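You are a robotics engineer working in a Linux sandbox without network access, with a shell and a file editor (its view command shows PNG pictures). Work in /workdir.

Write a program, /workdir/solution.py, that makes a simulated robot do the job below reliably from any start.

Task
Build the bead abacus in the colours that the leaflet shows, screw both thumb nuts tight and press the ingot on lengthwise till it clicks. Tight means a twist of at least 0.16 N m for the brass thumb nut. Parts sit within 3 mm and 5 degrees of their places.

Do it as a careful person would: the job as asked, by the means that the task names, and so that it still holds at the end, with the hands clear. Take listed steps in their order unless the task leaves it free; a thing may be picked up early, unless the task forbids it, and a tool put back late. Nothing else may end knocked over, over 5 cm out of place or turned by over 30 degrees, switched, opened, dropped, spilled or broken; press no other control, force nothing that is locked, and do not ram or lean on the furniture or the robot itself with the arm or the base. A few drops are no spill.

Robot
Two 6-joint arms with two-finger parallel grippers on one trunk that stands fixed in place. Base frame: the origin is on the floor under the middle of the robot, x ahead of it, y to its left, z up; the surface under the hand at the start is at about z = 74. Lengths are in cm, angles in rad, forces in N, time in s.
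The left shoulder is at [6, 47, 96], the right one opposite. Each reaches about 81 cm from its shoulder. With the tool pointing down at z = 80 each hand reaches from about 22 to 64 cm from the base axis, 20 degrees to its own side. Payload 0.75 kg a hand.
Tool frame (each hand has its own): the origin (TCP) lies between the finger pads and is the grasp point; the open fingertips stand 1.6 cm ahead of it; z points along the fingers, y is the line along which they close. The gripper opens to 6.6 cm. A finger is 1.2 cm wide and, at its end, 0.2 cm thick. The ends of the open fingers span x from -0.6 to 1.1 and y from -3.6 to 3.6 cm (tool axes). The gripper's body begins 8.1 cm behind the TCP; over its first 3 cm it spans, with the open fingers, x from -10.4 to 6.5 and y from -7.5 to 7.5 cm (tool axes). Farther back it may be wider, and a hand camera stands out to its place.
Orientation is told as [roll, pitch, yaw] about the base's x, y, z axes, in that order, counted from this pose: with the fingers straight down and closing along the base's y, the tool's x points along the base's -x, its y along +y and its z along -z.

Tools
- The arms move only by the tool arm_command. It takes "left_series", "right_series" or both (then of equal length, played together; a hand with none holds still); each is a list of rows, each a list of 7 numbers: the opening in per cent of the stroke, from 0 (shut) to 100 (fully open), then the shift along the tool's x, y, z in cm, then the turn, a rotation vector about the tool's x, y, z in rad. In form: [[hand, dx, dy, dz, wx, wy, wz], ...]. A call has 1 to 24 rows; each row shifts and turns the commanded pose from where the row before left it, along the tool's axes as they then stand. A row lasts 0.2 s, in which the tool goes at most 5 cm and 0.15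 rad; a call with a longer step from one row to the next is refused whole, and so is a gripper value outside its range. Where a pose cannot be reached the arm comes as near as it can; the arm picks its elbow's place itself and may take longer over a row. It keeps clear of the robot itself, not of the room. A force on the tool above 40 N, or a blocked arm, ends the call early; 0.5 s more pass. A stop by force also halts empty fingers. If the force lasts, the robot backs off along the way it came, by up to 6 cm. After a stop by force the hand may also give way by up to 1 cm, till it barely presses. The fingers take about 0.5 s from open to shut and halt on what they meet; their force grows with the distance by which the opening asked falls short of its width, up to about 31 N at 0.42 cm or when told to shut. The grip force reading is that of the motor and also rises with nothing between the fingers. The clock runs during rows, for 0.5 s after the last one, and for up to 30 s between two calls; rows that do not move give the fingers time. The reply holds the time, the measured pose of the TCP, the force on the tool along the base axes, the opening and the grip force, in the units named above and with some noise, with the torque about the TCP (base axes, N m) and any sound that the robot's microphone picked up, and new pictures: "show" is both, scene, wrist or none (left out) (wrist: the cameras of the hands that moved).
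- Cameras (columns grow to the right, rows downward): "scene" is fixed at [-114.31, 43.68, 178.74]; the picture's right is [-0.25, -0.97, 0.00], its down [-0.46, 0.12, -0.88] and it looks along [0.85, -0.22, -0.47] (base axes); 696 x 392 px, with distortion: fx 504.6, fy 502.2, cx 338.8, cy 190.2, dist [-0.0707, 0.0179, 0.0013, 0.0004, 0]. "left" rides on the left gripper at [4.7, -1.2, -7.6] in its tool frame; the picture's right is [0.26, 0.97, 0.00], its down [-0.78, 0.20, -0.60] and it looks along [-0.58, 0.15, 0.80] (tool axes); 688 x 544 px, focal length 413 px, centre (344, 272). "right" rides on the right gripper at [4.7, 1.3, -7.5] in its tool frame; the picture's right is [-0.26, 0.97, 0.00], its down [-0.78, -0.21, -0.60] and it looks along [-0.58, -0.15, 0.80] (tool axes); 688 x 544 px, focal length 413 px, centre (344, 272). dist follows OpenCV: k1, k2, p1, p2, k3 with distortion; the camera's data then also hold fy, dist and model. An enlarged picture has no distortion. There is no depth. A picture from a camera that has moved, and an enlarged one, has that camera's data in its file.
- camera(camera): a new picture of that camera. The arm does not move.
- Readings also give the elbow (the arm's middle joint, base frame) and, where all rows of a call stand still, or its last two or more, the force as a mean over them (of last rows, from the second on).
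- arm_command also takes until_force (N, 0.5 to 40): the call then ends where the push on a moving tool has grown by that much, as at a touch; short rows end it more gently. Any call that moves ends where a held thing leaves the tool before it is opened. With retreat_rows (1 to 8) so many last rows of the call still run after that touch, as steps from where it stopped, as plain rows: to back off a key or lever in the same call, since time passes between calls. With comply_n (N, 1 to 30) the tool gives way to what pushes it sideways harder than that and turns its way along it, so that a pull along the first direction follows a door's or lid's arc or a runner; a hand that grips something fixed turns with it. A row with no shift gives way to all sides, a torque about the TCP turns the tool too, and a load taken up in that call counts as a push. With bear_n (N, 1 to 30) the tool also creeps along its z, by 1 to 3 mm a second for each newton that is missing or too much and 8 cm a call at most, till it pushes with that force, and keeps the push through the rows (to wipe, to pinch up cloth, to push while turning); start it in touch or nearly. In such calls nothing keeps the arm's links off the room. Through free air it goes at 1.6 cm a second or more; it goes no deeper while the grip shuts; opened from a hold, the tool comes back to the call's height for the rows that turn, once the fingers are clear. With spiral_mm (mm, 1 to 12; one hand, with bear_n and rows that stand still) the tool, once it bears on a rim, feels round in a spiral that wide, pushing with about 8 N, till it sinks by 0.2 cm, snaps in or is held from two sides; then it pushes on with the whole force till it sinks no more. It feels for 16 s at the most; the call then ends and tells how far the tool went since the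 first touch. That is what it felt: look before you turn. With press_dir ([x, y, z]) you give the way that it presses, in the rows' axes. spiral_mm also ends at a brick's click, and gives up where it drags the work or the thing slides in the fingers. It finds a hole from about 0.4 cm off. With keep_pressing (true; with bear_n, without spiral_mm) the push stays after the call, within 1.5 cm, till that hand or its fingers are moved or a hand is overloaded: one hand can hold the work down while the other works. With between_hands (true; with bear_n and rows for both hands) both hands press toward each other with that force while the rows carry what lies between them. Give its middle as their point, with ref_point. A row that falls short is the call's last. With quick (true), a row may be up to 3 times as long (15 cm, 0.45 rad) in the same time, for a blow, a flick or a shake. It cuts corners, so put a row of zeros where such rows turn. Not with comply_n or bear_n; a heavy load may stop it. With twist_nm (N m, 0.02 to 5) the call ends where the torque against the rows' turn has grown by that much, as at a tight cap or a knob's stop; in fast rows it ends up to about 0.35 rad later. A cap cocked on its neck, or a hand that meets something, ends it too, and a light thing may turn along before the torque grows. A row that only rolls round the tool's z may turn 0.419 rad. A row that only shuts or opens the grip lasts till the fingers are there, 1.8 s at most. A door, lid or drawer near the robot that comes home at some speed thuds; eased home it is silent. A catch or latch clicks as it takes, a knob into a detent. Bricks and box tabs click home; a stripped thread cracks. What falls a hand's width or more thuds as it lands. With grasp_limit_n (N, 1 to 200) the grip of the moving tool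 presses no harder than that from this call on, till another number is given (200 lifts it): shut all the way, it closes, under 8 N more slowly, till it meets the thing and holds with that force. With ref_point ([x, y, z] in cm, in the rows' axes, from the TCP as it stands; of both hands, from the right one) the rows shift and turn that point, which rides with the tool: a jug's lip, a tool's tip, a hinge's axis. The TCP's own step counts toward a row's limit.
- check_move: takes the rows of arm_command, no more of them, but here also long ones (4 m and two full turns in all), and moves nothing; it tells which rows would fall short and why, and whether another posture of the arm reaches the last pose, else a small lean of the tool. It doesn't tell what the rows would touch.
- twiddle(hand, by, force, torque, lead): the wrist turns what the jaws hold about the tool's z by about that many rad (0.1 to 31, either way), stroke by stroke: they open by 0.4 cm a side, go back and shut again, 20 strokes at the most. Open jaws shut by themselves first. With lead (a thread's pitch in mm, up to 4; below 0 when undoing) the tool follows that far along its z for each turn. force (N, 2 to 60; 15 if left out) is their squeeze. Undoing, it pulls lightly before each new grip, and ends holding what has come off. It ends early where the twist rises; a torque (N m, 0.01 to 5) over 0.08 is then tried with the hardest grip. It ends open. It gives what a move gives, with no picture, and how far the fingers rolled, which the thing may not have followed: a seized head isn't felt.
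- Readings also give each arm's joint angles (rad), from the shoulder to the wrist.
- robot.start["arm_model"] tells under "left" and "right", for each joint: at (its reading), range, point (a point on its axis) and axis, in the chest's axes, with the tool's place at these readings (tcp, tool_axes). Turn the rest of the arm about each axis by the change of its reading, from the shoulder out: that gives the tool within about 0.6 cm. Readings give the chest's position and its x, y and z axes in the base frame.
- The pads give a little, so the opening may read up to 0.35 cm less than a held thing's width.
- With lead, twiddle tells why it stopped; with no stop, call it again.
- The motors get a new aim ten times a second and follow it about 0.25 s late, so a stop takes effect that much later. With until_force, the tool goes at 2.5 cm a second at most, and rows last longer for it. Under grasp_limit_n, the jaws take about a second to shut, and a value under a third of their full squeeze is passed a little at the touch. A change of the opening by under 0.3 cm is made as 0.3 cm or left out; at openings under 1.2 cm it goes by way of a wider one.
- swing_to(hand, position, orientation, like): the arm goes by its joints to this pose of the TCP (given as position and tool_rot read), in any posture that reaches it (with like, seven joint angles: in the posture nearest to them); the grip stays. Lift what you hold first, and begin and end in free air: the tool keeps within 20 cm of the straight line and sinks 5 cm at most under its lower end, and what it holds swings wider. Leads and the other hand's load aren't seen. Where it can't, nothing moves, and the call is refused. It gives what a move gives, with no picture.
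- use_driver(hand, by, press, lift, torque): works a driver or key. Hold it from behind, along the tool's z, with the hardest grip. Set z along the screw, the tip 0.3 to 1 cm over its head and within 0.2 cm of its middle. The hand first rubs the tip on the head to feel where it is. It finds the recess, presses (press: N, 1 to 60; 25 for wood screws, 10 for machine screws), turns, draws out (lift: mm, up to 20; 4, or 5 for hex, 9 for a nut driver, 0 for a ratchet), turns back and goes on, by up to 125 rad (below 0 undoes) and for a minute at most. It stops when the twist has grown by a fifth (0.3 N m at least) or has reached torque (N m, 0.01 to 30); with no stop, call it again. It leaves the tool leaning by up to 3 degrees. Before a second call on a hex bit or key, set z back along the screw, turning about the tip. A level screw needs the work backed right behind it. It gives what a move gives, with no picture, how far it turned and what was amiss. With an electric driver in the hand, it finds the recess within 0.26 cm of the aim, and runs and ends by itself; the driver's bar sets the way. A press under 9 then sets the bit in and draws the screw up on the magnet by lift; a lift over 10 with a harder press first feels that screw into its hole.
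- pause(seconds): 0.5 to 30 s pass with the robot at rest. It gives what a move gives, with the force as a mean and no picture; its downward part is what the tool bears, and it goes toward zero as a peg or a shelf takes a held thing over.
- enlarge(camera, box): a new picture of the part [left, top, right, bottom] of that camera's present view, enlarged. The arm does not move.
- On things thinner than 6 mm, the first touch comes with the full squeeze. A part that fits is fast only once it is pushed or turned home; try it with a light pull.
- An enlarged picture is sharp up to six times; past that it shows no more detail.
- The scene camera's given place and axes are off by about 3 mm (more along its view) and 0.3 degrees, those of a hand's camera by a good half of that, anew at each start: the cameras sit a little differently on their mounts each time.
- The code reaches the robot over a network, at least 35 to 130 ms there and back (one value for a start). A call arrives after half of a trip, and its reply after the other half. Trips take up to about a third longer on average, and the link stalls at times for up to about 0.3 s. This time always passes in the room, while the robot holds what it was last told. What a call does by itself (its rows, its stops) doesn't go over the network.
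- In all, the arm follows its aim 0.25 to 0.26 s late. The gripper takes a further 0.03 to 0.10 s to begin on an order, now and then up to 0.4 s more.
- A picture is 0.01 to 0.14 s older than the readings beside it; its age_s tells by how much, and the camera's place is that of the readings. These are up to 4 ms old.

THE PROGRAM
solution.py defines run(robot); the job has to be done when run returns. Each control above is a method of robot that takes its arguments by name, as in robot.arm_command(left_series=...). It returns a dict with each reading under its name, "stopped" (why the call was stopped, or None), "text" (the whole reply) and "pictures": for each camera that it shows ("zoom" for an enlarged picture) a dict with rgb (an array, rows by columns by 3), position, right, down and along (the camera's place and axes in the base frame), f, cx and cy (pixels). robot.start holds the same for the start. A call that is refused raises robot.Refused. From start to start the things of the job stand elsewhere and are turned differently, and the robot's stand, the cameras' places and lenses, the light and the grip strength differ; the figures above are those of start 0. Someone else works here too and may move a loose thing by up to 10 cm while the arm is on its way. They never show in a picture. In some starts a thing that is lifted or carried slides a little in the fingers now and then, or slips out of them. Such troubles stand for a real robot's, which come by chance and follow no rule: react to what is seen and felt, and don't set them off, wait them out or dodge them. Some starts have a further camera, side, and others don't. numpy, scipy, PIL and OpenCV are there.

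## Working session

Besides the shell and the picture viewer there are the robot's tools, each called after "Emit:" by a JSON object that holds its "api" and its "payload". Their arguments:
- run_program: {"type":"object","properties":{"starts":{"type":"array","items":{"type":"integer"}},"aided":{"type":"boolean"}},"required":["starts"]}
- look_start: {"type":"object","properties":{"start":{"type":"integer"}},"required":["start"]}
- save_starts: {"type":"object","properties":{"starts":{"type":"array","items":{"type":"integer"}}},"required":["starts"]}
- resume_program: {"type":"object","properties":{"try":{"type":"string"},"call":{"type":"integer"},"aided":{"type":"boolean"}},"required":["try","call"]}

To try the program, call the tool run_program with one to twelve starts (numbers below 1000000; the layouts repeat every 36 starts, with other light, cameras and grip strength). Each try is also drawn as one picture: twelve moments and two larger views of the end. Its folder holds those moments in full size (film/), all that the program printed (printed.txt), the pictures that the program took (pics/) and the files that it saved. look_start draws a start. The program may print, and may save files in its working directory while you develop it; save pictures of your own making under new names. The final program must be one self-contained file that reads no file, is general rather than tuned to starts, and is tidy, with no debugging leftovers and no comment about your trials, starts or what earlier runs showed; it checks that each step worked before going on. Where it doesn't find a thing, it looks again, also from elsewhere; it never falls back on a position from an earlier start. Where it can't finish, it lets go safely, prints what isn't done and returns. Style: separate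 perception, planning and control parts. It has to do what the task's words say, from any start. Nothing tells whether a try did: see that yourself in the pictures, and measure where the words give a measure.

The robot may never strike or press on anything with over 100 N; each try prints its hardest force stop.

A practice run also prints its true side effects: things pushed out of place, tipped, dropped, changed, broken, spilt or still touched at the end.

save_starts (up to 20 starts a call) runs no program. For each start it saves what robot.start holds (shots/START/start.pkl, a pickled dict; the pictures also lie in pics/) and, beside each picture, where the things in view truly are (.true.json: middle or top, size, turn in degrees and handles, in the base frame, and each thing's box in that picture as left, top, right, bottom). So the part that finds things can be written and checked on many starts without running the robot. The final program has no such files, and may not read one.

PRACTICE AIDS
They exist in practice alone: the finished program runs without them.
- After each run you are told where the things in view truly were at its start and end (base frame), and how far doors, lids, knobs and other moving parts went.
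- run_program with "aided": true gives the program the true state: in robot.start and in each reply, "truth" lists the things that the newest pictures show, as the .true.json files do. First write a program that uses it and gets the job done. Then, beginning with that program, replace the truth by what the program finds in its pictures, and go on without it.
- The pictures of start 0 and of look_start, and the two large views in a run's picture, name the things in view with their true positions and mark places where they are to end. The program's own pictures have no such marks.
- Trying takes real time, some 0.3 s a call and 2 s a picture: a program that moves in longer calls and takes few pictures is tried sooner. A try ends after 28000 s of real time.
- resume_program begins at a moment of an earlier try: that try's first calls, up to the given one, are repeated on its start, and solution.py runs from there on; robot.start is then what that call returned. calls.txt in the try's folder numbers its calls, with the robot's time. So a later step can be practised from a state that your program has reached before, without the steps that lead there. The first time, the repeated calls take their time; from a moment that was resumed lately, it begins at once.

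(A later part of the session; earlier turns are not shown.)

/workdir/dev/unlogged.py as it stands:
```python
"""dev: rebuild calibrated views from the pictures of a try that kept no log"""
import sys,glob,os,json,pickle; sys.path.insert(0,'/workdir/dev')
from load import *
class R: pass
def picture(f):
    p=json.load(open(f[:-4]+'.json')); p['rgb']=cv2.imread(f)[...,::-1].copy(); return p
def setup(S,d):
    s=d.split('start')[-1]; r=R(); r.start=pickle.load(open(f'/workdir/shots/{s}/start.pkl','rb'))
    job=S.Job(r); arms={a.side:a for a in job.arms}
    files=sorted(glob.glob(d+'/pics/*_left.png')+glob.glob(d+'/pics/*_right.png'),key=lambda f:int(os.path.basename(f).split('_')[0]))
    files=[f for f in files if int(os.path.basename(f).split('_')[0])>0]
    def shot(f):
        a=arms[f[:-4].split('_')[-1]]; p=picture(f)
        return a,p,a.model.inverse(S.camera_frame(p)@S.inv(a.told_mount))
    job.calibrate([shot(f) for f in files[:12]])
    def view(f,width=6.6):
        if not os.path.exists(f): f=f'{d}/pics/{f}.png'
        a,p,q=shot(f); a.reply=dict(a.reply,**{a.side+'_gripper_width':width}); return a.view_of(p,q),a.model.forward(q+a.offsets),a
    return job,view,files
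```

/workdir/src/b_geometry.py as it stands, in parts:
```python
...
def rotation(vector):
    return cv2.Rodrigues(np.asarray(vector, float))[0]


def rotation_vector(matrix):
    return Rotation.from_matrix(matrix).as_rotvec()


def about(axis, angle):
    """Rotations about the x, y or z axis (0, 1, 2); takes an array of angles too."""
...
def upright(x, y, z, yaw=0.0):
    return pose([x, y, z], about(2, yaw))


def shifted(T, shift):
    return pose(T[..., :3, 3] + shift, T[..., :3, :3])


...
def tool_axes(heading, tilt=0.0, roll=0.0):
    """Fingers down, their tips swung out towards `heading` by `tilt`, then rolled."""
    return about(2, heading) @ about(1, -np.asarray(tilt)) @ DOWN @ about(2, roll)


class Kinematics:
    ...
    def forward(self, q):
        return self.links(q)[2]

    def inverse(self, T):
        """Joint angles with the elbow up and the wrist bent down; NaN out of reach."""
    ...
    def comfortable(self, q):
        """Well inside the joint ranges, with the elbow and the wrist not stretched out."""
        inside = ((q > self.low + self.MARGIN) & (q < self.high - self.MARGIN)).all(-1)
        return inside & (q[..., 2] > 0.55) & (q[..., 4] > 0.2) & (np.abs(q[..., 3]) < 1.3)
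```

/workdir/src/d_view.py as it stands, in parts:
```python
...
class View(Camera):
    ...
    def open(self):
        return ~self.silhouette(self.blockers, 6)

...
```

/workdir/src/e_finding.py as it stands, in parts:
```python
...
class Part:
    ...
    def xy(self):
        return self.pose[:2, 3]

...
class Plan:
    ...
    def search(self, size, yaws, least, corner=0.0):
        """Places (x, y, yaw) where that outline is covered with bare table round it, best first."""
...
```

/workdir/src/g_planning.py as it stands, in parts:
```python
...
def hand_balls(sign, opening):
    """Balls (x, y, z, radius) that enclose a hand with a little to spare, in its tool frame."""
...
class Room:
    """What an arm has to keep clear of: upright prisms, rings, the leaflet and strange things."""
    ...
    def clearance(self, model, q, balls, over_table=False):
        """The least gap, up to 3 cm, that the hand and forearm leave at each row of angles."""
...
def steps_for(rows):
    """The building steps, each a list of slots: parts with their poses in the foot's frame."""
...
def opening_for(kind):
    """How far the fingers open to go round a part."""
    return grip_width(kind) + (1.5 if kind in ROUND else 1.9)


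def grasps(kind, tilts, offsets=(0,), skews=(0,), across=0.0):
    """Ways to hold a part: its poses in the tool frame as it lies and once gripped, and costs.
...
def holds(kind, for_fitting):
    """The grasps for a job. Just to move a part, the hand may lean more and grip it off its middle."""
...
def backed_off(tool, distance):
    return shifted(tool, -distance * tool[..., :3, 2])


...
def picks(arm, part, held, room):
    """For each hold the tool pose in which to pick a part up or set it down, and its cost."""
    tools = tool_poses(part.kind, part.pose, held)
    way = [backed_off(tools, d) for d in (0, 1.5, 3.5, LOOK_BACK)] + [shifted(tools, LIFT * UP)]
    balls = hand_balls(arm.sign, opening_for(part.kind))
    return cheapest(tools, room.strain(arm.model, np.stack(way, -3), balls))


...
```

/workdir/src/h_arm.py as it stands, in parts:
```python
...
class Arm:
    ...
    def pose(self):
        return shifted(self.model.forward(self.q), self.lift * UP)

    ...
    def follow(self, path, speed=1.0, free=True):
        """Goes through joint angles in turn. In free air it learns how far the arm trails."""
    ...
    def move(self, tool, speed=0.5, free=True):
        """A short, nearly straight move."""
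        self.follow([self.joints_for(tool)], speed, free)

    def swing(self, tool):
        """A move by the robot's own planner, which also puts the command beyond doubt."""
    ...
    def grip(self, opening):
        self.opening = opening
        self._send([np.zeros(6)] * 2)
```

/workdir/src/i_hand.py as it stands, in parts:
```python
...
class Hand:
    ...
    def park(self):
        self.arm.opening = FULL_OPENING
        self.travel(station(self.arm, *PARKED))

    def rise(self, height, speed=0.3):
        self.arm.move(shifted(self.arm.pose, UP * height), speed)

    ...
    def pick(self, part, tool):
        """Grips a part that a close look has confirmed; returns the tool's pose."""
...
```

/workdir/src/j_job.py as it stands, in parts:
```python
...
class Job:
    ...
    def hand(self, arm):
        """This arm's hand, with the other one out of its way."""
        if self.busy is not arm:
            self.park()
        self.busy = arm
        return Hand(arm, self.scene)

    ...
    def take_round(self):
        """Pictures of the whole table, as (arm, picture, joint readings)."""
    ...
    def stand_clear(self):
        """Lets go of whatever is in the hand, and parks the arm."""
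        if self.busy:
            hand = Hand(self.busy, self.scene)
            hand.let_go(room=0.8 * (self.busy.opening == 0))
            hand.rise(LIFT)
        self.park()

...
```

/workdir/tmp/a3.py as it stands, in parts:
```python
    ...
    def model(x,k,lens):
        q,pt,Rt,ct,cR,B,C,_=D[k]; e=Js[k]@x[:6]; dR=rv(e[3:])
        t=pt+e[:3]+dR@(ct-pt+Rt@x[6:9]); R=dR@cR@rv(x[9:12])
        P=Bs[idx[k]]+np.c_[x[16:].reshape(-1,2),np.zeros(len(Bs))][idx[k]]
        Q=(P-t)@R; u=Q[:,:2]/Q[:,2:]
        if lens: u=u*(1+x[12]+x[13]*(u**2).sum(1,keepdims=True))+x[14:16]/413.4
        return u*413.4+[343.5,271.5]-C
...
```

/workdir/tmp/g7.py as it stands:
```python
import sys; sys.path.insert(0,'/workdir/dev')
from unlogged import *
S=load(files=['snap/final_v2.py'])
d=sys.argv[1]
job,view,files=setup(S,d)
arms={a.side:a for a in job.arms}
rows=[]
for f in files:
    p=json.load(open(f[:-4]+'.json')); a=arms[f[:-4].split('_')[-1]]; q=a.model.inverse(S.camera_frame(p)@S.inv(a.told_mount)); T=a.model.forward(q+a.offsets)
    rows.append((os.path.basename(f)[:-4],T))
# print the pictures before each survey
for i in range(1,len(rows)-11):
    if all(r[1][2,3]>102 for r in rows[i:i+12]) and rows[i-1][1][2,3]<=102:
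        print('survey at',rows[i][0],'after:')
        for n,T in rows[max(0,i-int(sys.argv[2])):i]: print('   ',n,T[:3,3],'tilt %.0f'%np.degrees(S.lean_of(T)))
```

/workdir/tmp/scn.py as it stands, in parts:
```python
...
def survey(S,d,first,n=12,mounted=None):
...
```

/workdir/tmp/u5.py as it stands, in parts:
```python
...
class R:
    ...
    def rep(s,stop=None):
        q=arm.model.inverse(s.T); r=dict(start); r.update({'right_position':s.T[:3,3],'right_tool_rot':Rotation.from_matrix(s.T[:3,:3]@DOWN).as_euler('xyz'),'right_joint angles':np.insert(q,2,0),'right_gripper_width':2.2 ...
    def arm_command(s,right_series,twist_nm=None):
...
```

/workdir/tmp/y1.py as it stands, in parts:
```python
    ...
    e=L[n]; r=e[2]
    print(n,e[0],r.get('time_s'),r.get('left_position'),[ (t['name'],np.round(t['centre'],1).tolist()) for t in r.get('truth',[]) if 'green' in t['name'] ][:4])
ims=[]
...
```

View /workdir/tmp/m.png

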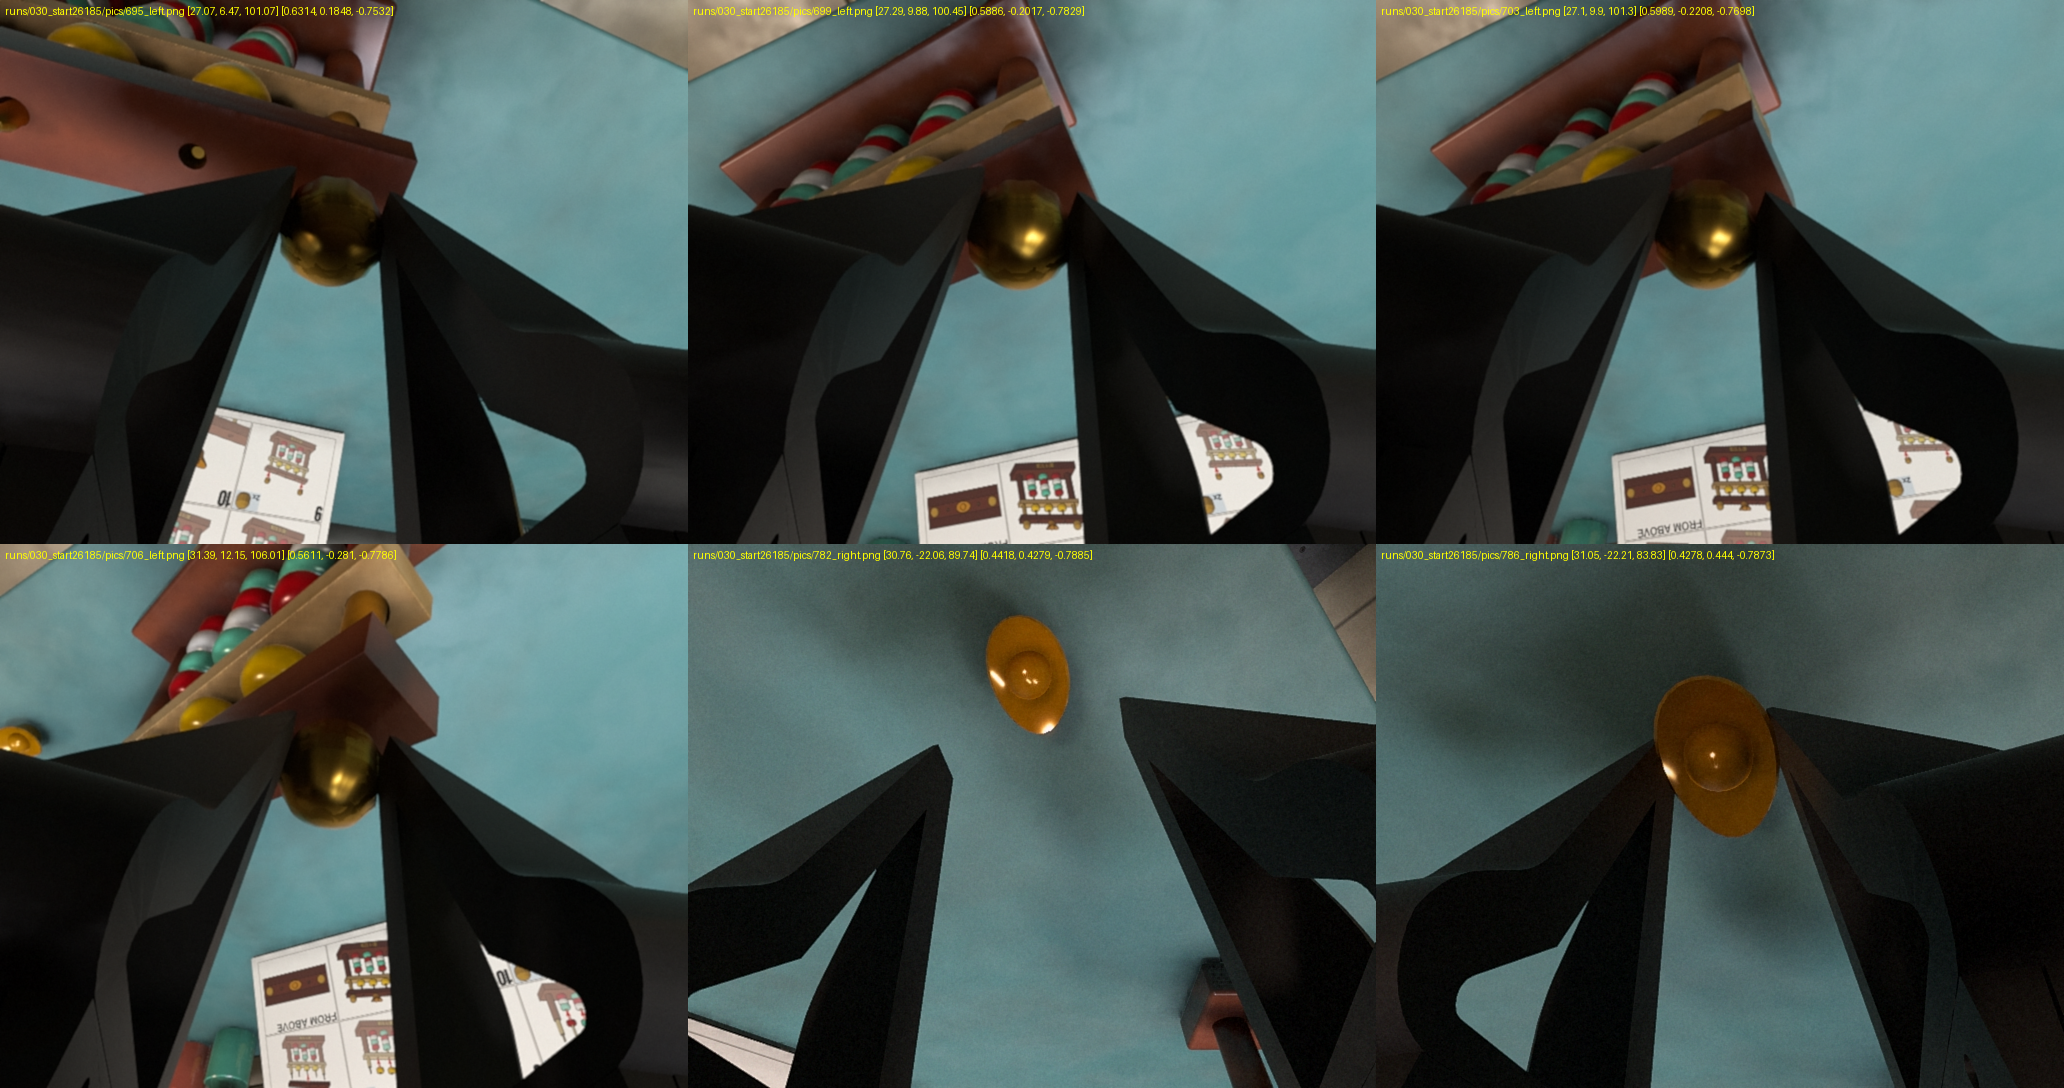

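```bash
cd /workdir; cat dev/tracer.py dev/build.py dev/tap.py dev/load.py dev/stopat.py
```

```text
v2 final built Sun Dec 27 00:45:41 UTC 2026: dev-stub run 029 6/6 ok
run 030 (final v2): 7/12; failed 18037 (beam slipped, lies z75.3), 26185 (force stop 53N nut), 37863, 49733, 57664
"""dev only: logs what the program measures and decides"""
import numpy as np,time,traceback
def install(S,tap,out):
    def say(*a): print('%4d %6.1f'%(tap.n,state['t']()),*a,file=out,flush=True)
    def tm():
        return state['last']
    state={'t':tm,'last':0.,'fit':None,'nfit':0,'cum':0}
    def clock():
        r=tap.last
        if isinstance(r,dict) and 'time_s' in r:
            state['last']=r['time_s']
            if r is not state.get('r') and any(w in r['text'] for w in ('short','could not','near as','itself')): print('%4d %6.1f NOTE'%(tap.n,r['time_s']),r['text'][:200].replace('\n',' / '),file=out)
            state['r']=r
    def v(a,n=2): return '['+' '.join('%.*f'%(n,x) for x in np.ravel(a))+']'
    def delta(T,E): return v(T[:3,3]-E[:3,3])+v(np.degrees(S.rotation_vector(T[:3,:3]@E[:3,:3].T)),1)
    def wrap(owner,name,after=None,before=None):
        f=getattr(owner,name)
        def g(*a,**k):
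            clock(); c=before(*a,**k) if before else None
            try: r=f(*a,**k)
            except S.Setback as e:
                clock()
                if not getattr(e,'told',0) and not isinstance(e,S.Resisted): e.told=1; say('!!!! SETBACK in',name,':',e)
                raise
            clock()
            if after: after(r,c,*a,**k)
            return r
        setattr(owner,name,g)
    def fitted(r,c,view,shape,expected,*a,**k): state['fit']=r; state['nfit']+=1
    wrap(S,'fit_pose',fitted)
    def sp(r,c,*a,**k): state['fit']=r
    wrap(S,'search_pose',sp)
    def fs(): f=state['fit']; n=state['nfit']; state['nfit']=0; return 'sup %.2f n %d%s'%(f.support,f.count,' x%d'%n if n>1 else '')
    def zero(*a,**k): state['nfit']=0
    def truth(name,T,h):
        r=tap.last; l=[t for t in r.get('truth',[]) if name in t['name']] if isinstance(r,dict) else []
        if not l or T is None: return ''
        c=S.apply(T,[0,0,h/2]); t=min(l,key=lambda t:np.linalg.norm(c-t['centre']))
        return '' if np.linalg.norm(c-t['centre'])>3 else ' -true'+v(c-t['centre'])+(' tilt %d'%t['tilt'] if t['tilt']>1 else '')
    nm=lambda k:'bead' if k in S.COLOURS else k
    wrap(S,'locate_part',lambda r,c,view,scene,part:say('  part',part.kind,fs(),'NONE' if r is None else delta(r,part.pose),truth(nm(part.kind),r,S.SIZE[part.kind][2])),zero)
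    wrap(S,'locate_foot',lambda r,c,view,scene,*a,**k:say('  foot',fs(),'NONE' if r is None else delta(r,scene.foot.pose),truth('foot',r,17.4)),zero)
    wrap(S,'locate_held',lambda r,c,view,tool,part:say('  held',fs(),'NONE' if r is None else v(r[:3,3])+' d'+delta(r,part.pose)+truth(nm(part.kind),tool@r,S.SIZE[part.kind][2])),zero)
    wrap(S,'locate_mounted',lambda r,c,view,scene,foot,slot,**k:say('  mounted',slot.kind,fs(),'NONE' if r is None else delta(r,slot.pose)),zero)
    wrap(S,'locate_nut',lambda r,c,view,e:say('  nut',fs(),'NONE' if r is None else delta(r,e)+' intool'+v((np.linalg.inv(view.blockers[0][1])@r)[:3,3])),zero)
    wrap(S,'stayed_put',lambda r,c,b,a,*x:say('  CAUGHT' if not r else '  MISS loose','rise %.2f'%(a.eye[2]-b.eye[2])))
    def tw0(arm,t,p): state['cum0']=arm.rolled; return arm.pose
    def tw(r,c,arm,t,p): state['cum']+=arm.rolled-state['cum0']; say('  TIGHTEN %.3f'%t,r,'CUM %.2f w %.2f tw %.2f F %.1f z %.2f'%(state['cum'],arm.width,arm.reply[arm.side+'_moment'][2],arm.push,arm.pose[2,3]),'drift',v((S.apply(arm.pose,p)-S.apply(c,p))@arm.pose[:3,:3]))
    wrap(S.Arm,'twist_up',tw,tw0); wrap(S.Hand,'start_nut',None,lambda *a,**k:state.update(cum=0))
    wrap(S,'read_leaflet',lambda r,c,*a:say('leaflet',[x and ''.join(y[0] for y in x) for x in r]))
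    wrap(S.Arm,'aim',lambda r,c,arm,*a,**k:say('  aim off %.2f in %d lean %.1f'%(r,tap.n-c,np.degrees(S.lean_of(arm.pose)))),lambda *a,**k:tap.n)
    wrap(S.Arm,'sink',lambda r,c,arm,d,*a:say('  sink %.2f ->'%d,v(arm.pose[:3,3]-c),'F %.1f'%arm.push),lambda arm,*a:arm.pose[:3,3])
    wrap(S.Arm,'press',lambda r,c,arm,f,over:say('  press F %.1f'%arm.push,v(arm.pose[:2,3]-over),'z %.2f'%arm.pose[2,3],arm.sounds[-20:]))
    wrap(S.Arm,'roll',lambda r,c,arm,angle,**k:(state.update(cum=state['cum']+(angle if arm.opening==0 else 0)),say('  roll %.3f at %.3f tw %.2f F %.1f w %.2f'%(angle,arm.rolled,arm.reply[arm.side+'_moment'][2],arm.push,arm.width),v(arm.pose[:3,3]))))
    wrap(S.Arm,'grip',lambda r,c,arm,o:o==0 and say('  grip w %.2f'%arm.width))
    wrap(S.Hand,'settle',lambda r,c,h,tool,point,**k:say('  settle in %d'%(tap.n-c),v(S.apply(h.arm.pose,point)-S.apply(tool,point))),lambda *a,**k:tap.n)
    wrap(S.Hand,'travel',lambda r,c,h,tool:say('  travel',v(tool[:3,3],0),'err',v(h.arm.pose[:3,3]-tool[:3,3],1),'%.1fs'%(state['last']-c)),lambda *a:state['last'])
    wrap(S.Hand,'perform',None,lambda h,t:say('TASK',h.arm.side,t.part.kind,v(t.part.xy,1),'tilt %.0f'%np.degrees(S.lean_of(t.tool)),'cost %.1f'%t.cost,'slot '+v(t.slot.pose[[0,2],3],1) if t.slot else 'to '+v(t.goal[:2,3],0)))
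    wrap(S.Hand,'thread',lambda r,c,h,slot,foot:say('  thread','MISS' if r is None else 'depth %.2f'%(S.tip_of(slot)-h.height_in(r))))
    for n in ('refasten','pick','set_down','fit','finish','slide_down','snap','screw','take_nut'):
        if hasattr(S.Hand,n): wrap(S.Hand,n)
    wrap(S.Job,'survey',lambda r,c,j:say('SURVEY rounds',j.rounds,'foot',v(j.scene.foot.xy,1),'%.0f'%np.degrees(S.yaw_of(j.scene.foot.pose)),dict(S.Counter(p.kind for p in j.scene.parts)),'mounted',len(j.scene.mounted)))
    wrap(S.Job,'inspect',lambda r,c,j,slots:say('SEEN',len(r),'of',len(slots),'seated',sum(S.is_seated(*i) for i in r.items())))
    wrap(S.Job,'calibrate',lambda r,c,j,shots:say('CAL',j.calibrated,*[v(np.degrees(a.offsets),1)+v((np.linalg.inv(a.told_mount)@a.mount)[:3,3]) for a in j.arms]))
    wrap(S.Job,'attempt')
    return say
"""python3 dev/build.py            -> final self-contained solution.py
python3 dev/build.py dev [replay_dir upto]  -> logging stub round a snapshot of the source"""
import sys,glob,time,os
src='\n\n'.join(open(f).read() for f in sorted(glob.glob('/workdir/src/*.py')))
compile(src,'solution.py','exec')
if len(sys.argv)==1: open('/workdir/solution.py','w').write(src); print('final',src.count('\n'),'lines'); sys.exit()
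name='/workdir/snap/%s.py'%time.strftime('%d_%H%M%S'); open(name,'w').write(src)
skip=int(os.environ.get('SKIP',0))
args=', %r, %d'%('/workdir/'+sys.argv[2],int(sys.argv[3])) if len(sys.argv)>3 else ''
open('/workdir/solution.py','w').write(f'''import os
os.environ['OMP_NUM_THREADS']=os.environ['OPENBLAS_NUM_THREADS']='1'
import sys; sys.path.insert(0,'/workdir/dev')
from load import load
from tap import Tap
import tracer,traceback
def run(robot):
    S=load(files=[{name!r}]); tap=Tap(robot{args}); out=open('trace.txt','w'); tracer.install(S,tap,out)
    init=S.Job.__init__
    def skipping(j,r): init(j,r); j.steps_done={skip}
    S.Job.__init__=skipping
    if {os.environ.get('PATCH','')!r}: exec(open('/workdir/'+{os.environ.get('PATCH','')!r}).read(),dict(S=S,tap=tap,out=out))
    try: S.run(tap)
    except BaseException: traceback.print_exc(file=out); out.flush(); print('CRASH')
''')
print(name)
"""dev only: logs every call; can replay a logged try first"""
import pickle,cv2,os,numpy as np,time
class Refused(Exception): pass
def read(d):
    L=[]
    with open(d+'/log.pkl','rb') as f:
        try:
            while True: L.append(pickle.load(f))
        except (EOFError,pickle.UnpicklingError): pass
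    return L
def fill(r):
    r=dict(r); r['pictures']={c:dict(p,rgb=cv2.imread(p['file'])[...,::-1].copy()) for c,p in r['pictures'].items()}; return r
class End(BaseException): pass
class Tap:
    def __init__(s,robot,replay=None,upto=10**9,log=True):
        s.robot=robot; s.n=0; s.Refused=robot.Refused if robot else Refused; s.old=read(replay)[:upto+1] if replay else []; s.f=open('log.pkl','wb') if log else None; s.last=None; s.diverged=None
        s.start=s._do('start',{})
    def _do(s,name,k):
        if s.n<len(s.old):
            e=s.old[s.n]
            if e[0]!=name: raise End(f'replay diverged at {s.n}: {e[0]} vs {name}')
            r=e[2] if isinstance(e[2],str) else fill(e[2])
        elif s.robot is None: raise End('log ended')
        else:
            try: r=s.robot.start if name=='start' else getattr(s.robot,name)(**k)
            except s.Refused as x: r=str(x)
            d=r
            if not isinstance(r,str):
                d=dict(r); d['pictures']={}
                for c,p in r['pictures'].items():
                    fn=os.path.abspath(f'im{s.n:04d}_{c}.png'); cv2.imwrite(fn,p['rgb'][...,::-1],[cv2.IMWRITE_PNG_COMPRESSION,1]); d['pictures'][c]={**{a:b for a,b in p.items() if a!='rgb'},'file':fn}
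            e=(name,k,d)
        if s.f: pickle.dump(e,s.f); s.f.flush()
        s.n+=1; s.last=r
        if isinstance(r,str): raise s.Refused(r)
        return r
    def __getattr__(s,name): return lambda **k:s._do(name,k)
import glob,types,sys,pickle,numpy as np
np.set_printoptions(precision=2,suppress=True,linewidth=170)
def source(): return '\n\n'.join(open(f).read() for f in sorted(glob.glob('/workdir/src/*.py')))
def load(g=None,files=None):
    m=types.ModuleType('sol'); sys.modules['sol']=m
    for f in files or sorted(glob.glob('/workdir/src/*.py')): exec(compile(open(f).read(),f,'exec'),m.__dict__)
    if g is not None: g.update({k:v for k,v in m.__dict__.items() if not k.startswith('__')})
    return m
sys.path.insert(0,'/workdir/tmp')
from mont import mont
import cv2
def overlay(S,view,items,gamma=.65,crop=None,scale=1,text=''):
    im=(255*(np.clip(view.rgb,0,255)/255)**gamma).astype(np.uint8)[...,::-1].copy(); o=np.zeros(2)
    if crop is not None:
        c,r=crop; M=np.array([[scale,0,r*scale-c[0]*scale],[0,scale,r*scale-c[1]*scale]],float); im=cv2.warpAffine(im,M,(int(2*r*scale),int(2*r*scale)),flags=cv2.INTER_CUBIC); o=M[:,2]
    elif scale!=1: im=cv2.warpAffine(im,np.array([[scale,0,0],[0,scale,0.]]),tuple((view.size*scale).astype(int)))
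    for it in items:
        P,N=S.visible_edges(view,it[0],it[1],it[2] if len(it)>2 else ())
        if not len(P): continue
        uv=view.project(P); m,c=S.find_edges(view,uv,N,1.)
        for p,ok in zip(uv*scale+o,(abs(m)<1.3)&(c>.03)): cv2.circle(im,tuple(np.round(p*8).astype(int)),6,(255,80,0) if ok else (255,0,255),-1,cv2.LINE_AA,3)
    cv2.putText(im,text,(3,14),0,.5,(255,255,255),1); return im
def shapefit(S,make,x0,cases,sig=None,iters=6,sp0=3):
    """cases: (view,T,freedom,blockers,args); alternates pose fits with shape steps (joint GN via Schur)"""
    x=np.array(x0,float); x0=x.copy(); Ts=[c[1] for c in cases]; sig=np.full(len(x),.2) if sig is None else np.array(sig)
    for it in range(iters):
        H=np.diag(1/sig**2); g=-(x-x0)/sig**2; sp=max(1,sp0*.6**it); sup=[]
        for i,(v,T0,fr,bl,args) in enumerate(cases):
            sh=make(*args,*x); f=S.fit_pose(v,sh,T0,fr,start=Ts[i],blockers=bl,spread=sp); T=Ts[i]=f.pose; sup.append(f.support)
            P,N=S.visible_edges(v,sh,T,bl); uv=v.project(P); m,c=S.find_edges(v,uv,N,sp); w=.3*c**2/(c**2+.04**2)/(1+(m/sp)**2)**2
            def verts(s): return np.vstack([q.corners for q in s.solids]+list(s.rims))
            V=S.apply(T,verts(sh)); segs=[]; o=0
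            for r in [q.corners for q in sh.solids]:
                h=cv2.convexHull(v.project(V[o:o+len(r)]).astype(np.float32),returnPoints=False).ravel()+o; segs+=list(zip(h,np.roll(h,-1))); o+=len(r)
            for r in sh.rims: h=np.arange(len(r))+o; segs+=list(zip(h,np.roll(h,-1))); o+=len(r)
            a,b=np.array(segs).T; D=V[b]-V[a]; t=np.clip(((P[:,None]-V[a])*D).sum(-1)/((D*D).sum(-1)+1e-12),0,1); k=np.linalg.norm(V[a]+t[...,None]*D-P[:,None],axis=-1).argmin(1); t=t[np.arange(len(P)),k][:,None]; a,b=a[k],b[k]
            Js=[]
            for j in range(len(x)):
                y=x.copy(); y[j]+=1e-3; dV=S.apply(T,verts(make(*args,*y)))-V; Js.append(((v.project(P+dV[a]*(1-t)+dV[b]*t)-uv)*N).sum(1)/1e-3)
            arm=P-T[:3,3]; Jp=np.stack([((v.project(P+1e-4*mo)-uv)*N).sum(1)/1e-4 for mo in [np.broadcast_to(e,arm.shape) for e in np.eye(3)]+[np.cross(e,arm) for e in np.eye(3)]],1); Js=np.stack(Js,1)
            st=1/np.maximum(fr,1e-4)**2; dr=np.r_[T[:3,3]-T0[:3,3],S.rotation_vector(T[:3,:3]@T0[:3,:3].T)]
            A=(Jp.T*w)@Jp+np.diag(st); B=(Jp.T*w)@Js; gp=(Jp.T*w)@m-st*dr
            H+=(Js.T*w)@Js-B.T@np.linalg.solve(A,B); g+=(Js.T*w)@m-B.T@np.linalg.solve(A,gp)
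        x+=np.linalg.solve(H,g)
    print('shape',np.round(x,3).tolist(),'sd',np.round(np.sqrt(np.diag(np.linalg.inv(H))),3).tolist(),'support %.2f'%np.mean(sup)); return x,Ts
MOUNT={'left':([4.712,-1.226,-7.635],[-.5438,-.4184,1.264]),'right':([4.701,1.2635,-7.494],[-.4482,-.5825,1.7589])}
def draw_scene(S,sc,views=None,scale=1.5):
    P=S.Plan; im=np.full(P.XY.shape[:2]+(3,),60,np.uint8); im[sc.to_edge>0]=(130,120,80)
    if views:
        pts=np.dstack([P.XY,np.full(P.XY.shape[:2],sc.table+.9)]); acc=0; n=0
        for v in views:
            px=v.project(pts); ok=(v.inside(px)&(v.sample(np.uint8(v.open),px)>0))*(v.eye[2]-sc.table)**4/np.linalg.norm(pts-v.eye,axis=-1)**4; acc=acc+v.sample(v.rgb,px)*ok[...,None]; n=n+ok
        im=(acc/(n[...,None]+1e-9)).astype(np.uint8)[...,::-1].copy(); im[sc.to_edge==0]//=2
    for h,c in ((3.,(255,0,255)),(14.,(0,0,255))): im[sc.to_clutter[h]==0]=c
    im=cv2.resize(im[::-1,::-1],None,fx=scale,fy=scale); H,W=P.XY.shape[:2]
    px=lambda p:np.round(np.stack([W-.5-(p[...,1]+72)/P.CELL,H-.5-(p[...,0]-10)/P.CELL],-1)*scale).astype(np.int32)
    for p in sc.parts+[sc.foot]:
        cv2.polylines(im,[px(S.apply(p.pose,S.rectangle(*S.SIZE[p.kind])))],True,(255,255,255),1); cv2.putText(im,p.kind[:2],tuple(int(a) for a in px(p.xy)+[7,-5]),0,.4,(0,255,255))
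    cv2.polylines(im,[px(S.apply(sc.leaflet,S.SHEET_CORNERS))],True,(0,255,0),1); return im
"""dev: replay a logged try with its own snapshot up to call n and hand back the live objects"""
import sys,re; sys.path.insert(0,'/workdir/dev')
from load import *; from tap import *
def replay(d,upto,hook=None):
    txt=open(d+'/solution.py').read(); snap=re.search(r"files=\['(.*?)'",txt).group(1); S=load(files=[snap]); tap=Tap(None,d,upto,log=False); jobs=[]
    skip=int(re.search(r'steps_done=(\d+)',txt).group(1)); init=S.Job.__init__
    def skipping(j,r): init(j,r); j.steps_done=skip; jobs.append(j)
    S.Job.__init__=skipping
    m=re.search(r"if '(tmp/.*?)'",txt)
    if m: exec(open('/workdir/'+m.group(1)).read(),dict(S=S,tap=tap,out=open('/dev/null','w')))
    if hook: hook(S,tap)
    try: S.run(tap)
    except End as e: print(e)
    return S,tap,jobs[0]
def freeze(sc): return dict({k:v for k,v in sc.__dict__.items() if k not in('foot','parts','mounted')},foot=sc.foot.pose,parts=[(p.kind,p.pose) for p in sc.parts],mounted=[(p.kind,p.pose) for p in sc.mounted])
def thaw(S,d):
    sc=S.Scene.__new__(S.Scene); sc.__dict__.update(d); sc.foot=S.Part('foot',d['foot']); sc.mounted=[S.Part(*p) for p in d['mounted']]; sc.parts=[S.Part(*p) for p in d['parts']]; return sc
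```

Emit:
{"api": "save_starts", "payload": {"starts": [45980,33900,41873,53767,61559]}}

```text
shots/45980: start.pkl, pics/000_scene.true.json, pics/000_right.true.json, pics/000_left.true.json
shots/33900: start.pkl, pics/000_scene.true.json, pics/000_right.true.json, pics/000_left.true.json
shots/41873: start.pkl, pics/000_scene.true.json, pics/000_right.true.json, pics/000_left.true.json, pics/000_side.true.json
shots/53767: start.pkl, pics/000_scene.true.json, pics/000_right.true.json, pics/000_left.true.json, pics/000_side.true.json
shots/61559: start.pkl, pics/000_scene.true.json, pics/000_right.true.json, pics/000_left.true.json
```

```bash
cd /workdir && python3 tmp/g7.py runs/030_start45980 3 | head -20; cat > tmp/drop.py <<'E'
# experiment: how parts come to rest after a fall; where the robot's own guard stops the hand
import os,re,pickle,numpy as np
start=int(re.search(r'start(\d+)',os.getcwd()).group(1)) if re.search(r'start(\d+)',os.getcwd()) else int(abs(tap.start['left_position'][0])*100)
rng=np.random.default_rng(start)
def say(*a): print(*a,file=out,flush=True)
def guard(job):
    arm=job.arms[1]; res=[]
    arm.opening=S.opening_for('red'); arm.swing(S.pose([32,-25,92],S.tool_axes(0.)))
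    T0=arm.model.forward(arm.command)
    def ok(T,op):
        rows=[]; P=T0
        for Q in (S.shifted(T,[14,0,6]),S.shifted(T,[8,0,0]),T):
            st=S.inv(P)@Q; rows.append([op,*map(float,st[:3,3]),*map(float,S.rotation_vector(st[:3,:3]))]); P=Q
        r=tap.check_move(right_series=rows); return r['text']
    lying=S.holds('red',False)[0]
    for i,h in enumerate(lying):
        for yaw in np.radians(np.arange(0,360,30)):
            T=S.upright(19,-25,74,yaw)@S.inv(h)
            if not arm.model.comfortable(arm.model.inverse(S.shifted(T,[[0,0,0],[14,0,6],[6,0,0]]))).all(): continue
            lo,hi=13.,29.
            for _ in range(6):
                x=(lo+hi)/2; t=ok(S.upright(x,-25,74,yaw)@S.inv(h),65.)
                if 'short' in t or 'meet' in t: lo=x; last=t
                else: hi=x; last=locals().get('last','')
            res.append((h,yaw,hi,last)); say(i,round(np.degrees(yaw)),hi,repr(last[:160]),'|',repr(t[:60]))
    pickle.dump(res,open('guard.pkl','wb'))
def attempt(job):
    if abs(tap.start['right_position'][0]-28.43)<.02 and abs(tap.start['left_position'][0]-41.7)<.02: return guard(job)
    job.survey(); sc=job.scene
    job.steps=S.steps_for([('red','green','red')]*5)
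    todo=[p for p in sc.parts if p.kind in ('nut','ingot')]+[p for p in sc.parts if p.kind in S.COLOURS][:2]+[p for p in sc.parts if p.kind in S.BARS]
    for part in todo:
        try:
            tilts=(0,) if part.kind in S.BARS else (int(rng.choice([-25,-15,0,10,20,28])),)
            best=None
            for tl in (tilts,(-25,0,20,35)):
              held=S.grasps(part.kind,tl,across=0.3*(part.kind in S.SMALL))[0]
              for arm in job.arms:
                tools,c=S.picks(arm,part,held,S.Room(sc,part))
                if c.min()<np.inf and (best is None or c.min()<best[0]): best=(c.min(),arm,tools[c.argmin()])
              if best: break
            if not best: continue
            _,arm,tool=best; hand=job.hand(arm); hand.pick(part,tool)
            if part.kind in S.BARS:
                hand.rise(7); done=False
                for ang in (1.25,-1.25,1.0,-1.0):
                    T=S.shifted(arm.pose@S.pose(R=S.about(0,ang)),[0,0,1.5]); q=arm.model.inverse(T)
                    if arm.model.comfortable(q) and np.abs(q-arm.q).max()<1.7 and S.Room(sc).clearance(arm.model,np.linspace(arm.q,q,8),S.hand_balls(arm.sign,4),True).min()>0: done=True; break
                back=arm.q
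                if done: arm.move(T,.4)
                arm.grip(5.5); arm.move(S.backed_off(arm.pose,4)); hand.rise(3); arm.follow([back]); how=(done,ang)
            else:
                hand.rise(4); ang=rng.uniform(-.9,.9)
                T=arm.pose@S.pose([0,0,1])@S.pose(R=S.rotation([rng.uniform(-.4,.4),ang,0]))@S.pose([0,0,-1]); q=arm.model.inverse(T); back=arm.q
                done=bool(arm.model.comfortable(q) and S.Room(sc).clearance(arm.model,np.linspace(arm.q,q,8),S.hand_balls(arm.sign,4),True).min()>0)
                if done: arm.move(T,.4)
                arm.grip(5.5); arm.follow([back]); how=(done,round(ang,2))
            hand.held=None; hand.rise(3); tap.pause(seconds=1.5); r=tap.camera(camera=arm.side)
            nm='bead' if part.kind in S.COLOURS else part.kind
            l=sorted([t for t in r.get('truth',[]) if nm in t['name']],key=lambda t:np.linalg.norm(part.xy-t['centre'][:2]))
            say('DROP',tap.n-1,part.kind,part.xy.round(1),how,l[:1])
            if l and np.linalg.norm(part.xy-l[0]['centre'][:2])<9: part.pose=S.upright(*l[0]['centre'][:2],74,np.radians(l[0]['yaw'])); sc.parts.append(part)
        except S.Setback as e:
            say('setback',e); job.stand_clear()
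    job.park(); say('ROUNDS from',tap.n); job.take_round(); job.take_round()
S.Job.attempt=attempt
E
PATCH=tmp/drop.py python3 dev/build.py dev
```

```text
survey at 097_left after:
    064_left [32.53  6.55 82.14] tilt 0
    069_left [32.63  6.59 76.02] tilt 0
    080_left [44.21  4.83 96.27] tilt 10
survey at 524_left after:
    508_right [ 21.39  -3.3  107.15] tilt 15
    511_left [41.93 26.21 81.92] tilt 0
    515_left [42.03 26.17 75.93] tilt 0
survey at 566_left after:
    550_right [ 22.95 -39.03 109.01] tilt 20
    553_left [41.94 26.32 82.15] tilt 0
    557_left [41.97 26.46 75.97] tilt 0
/workdir/snap/27_015356.py
```

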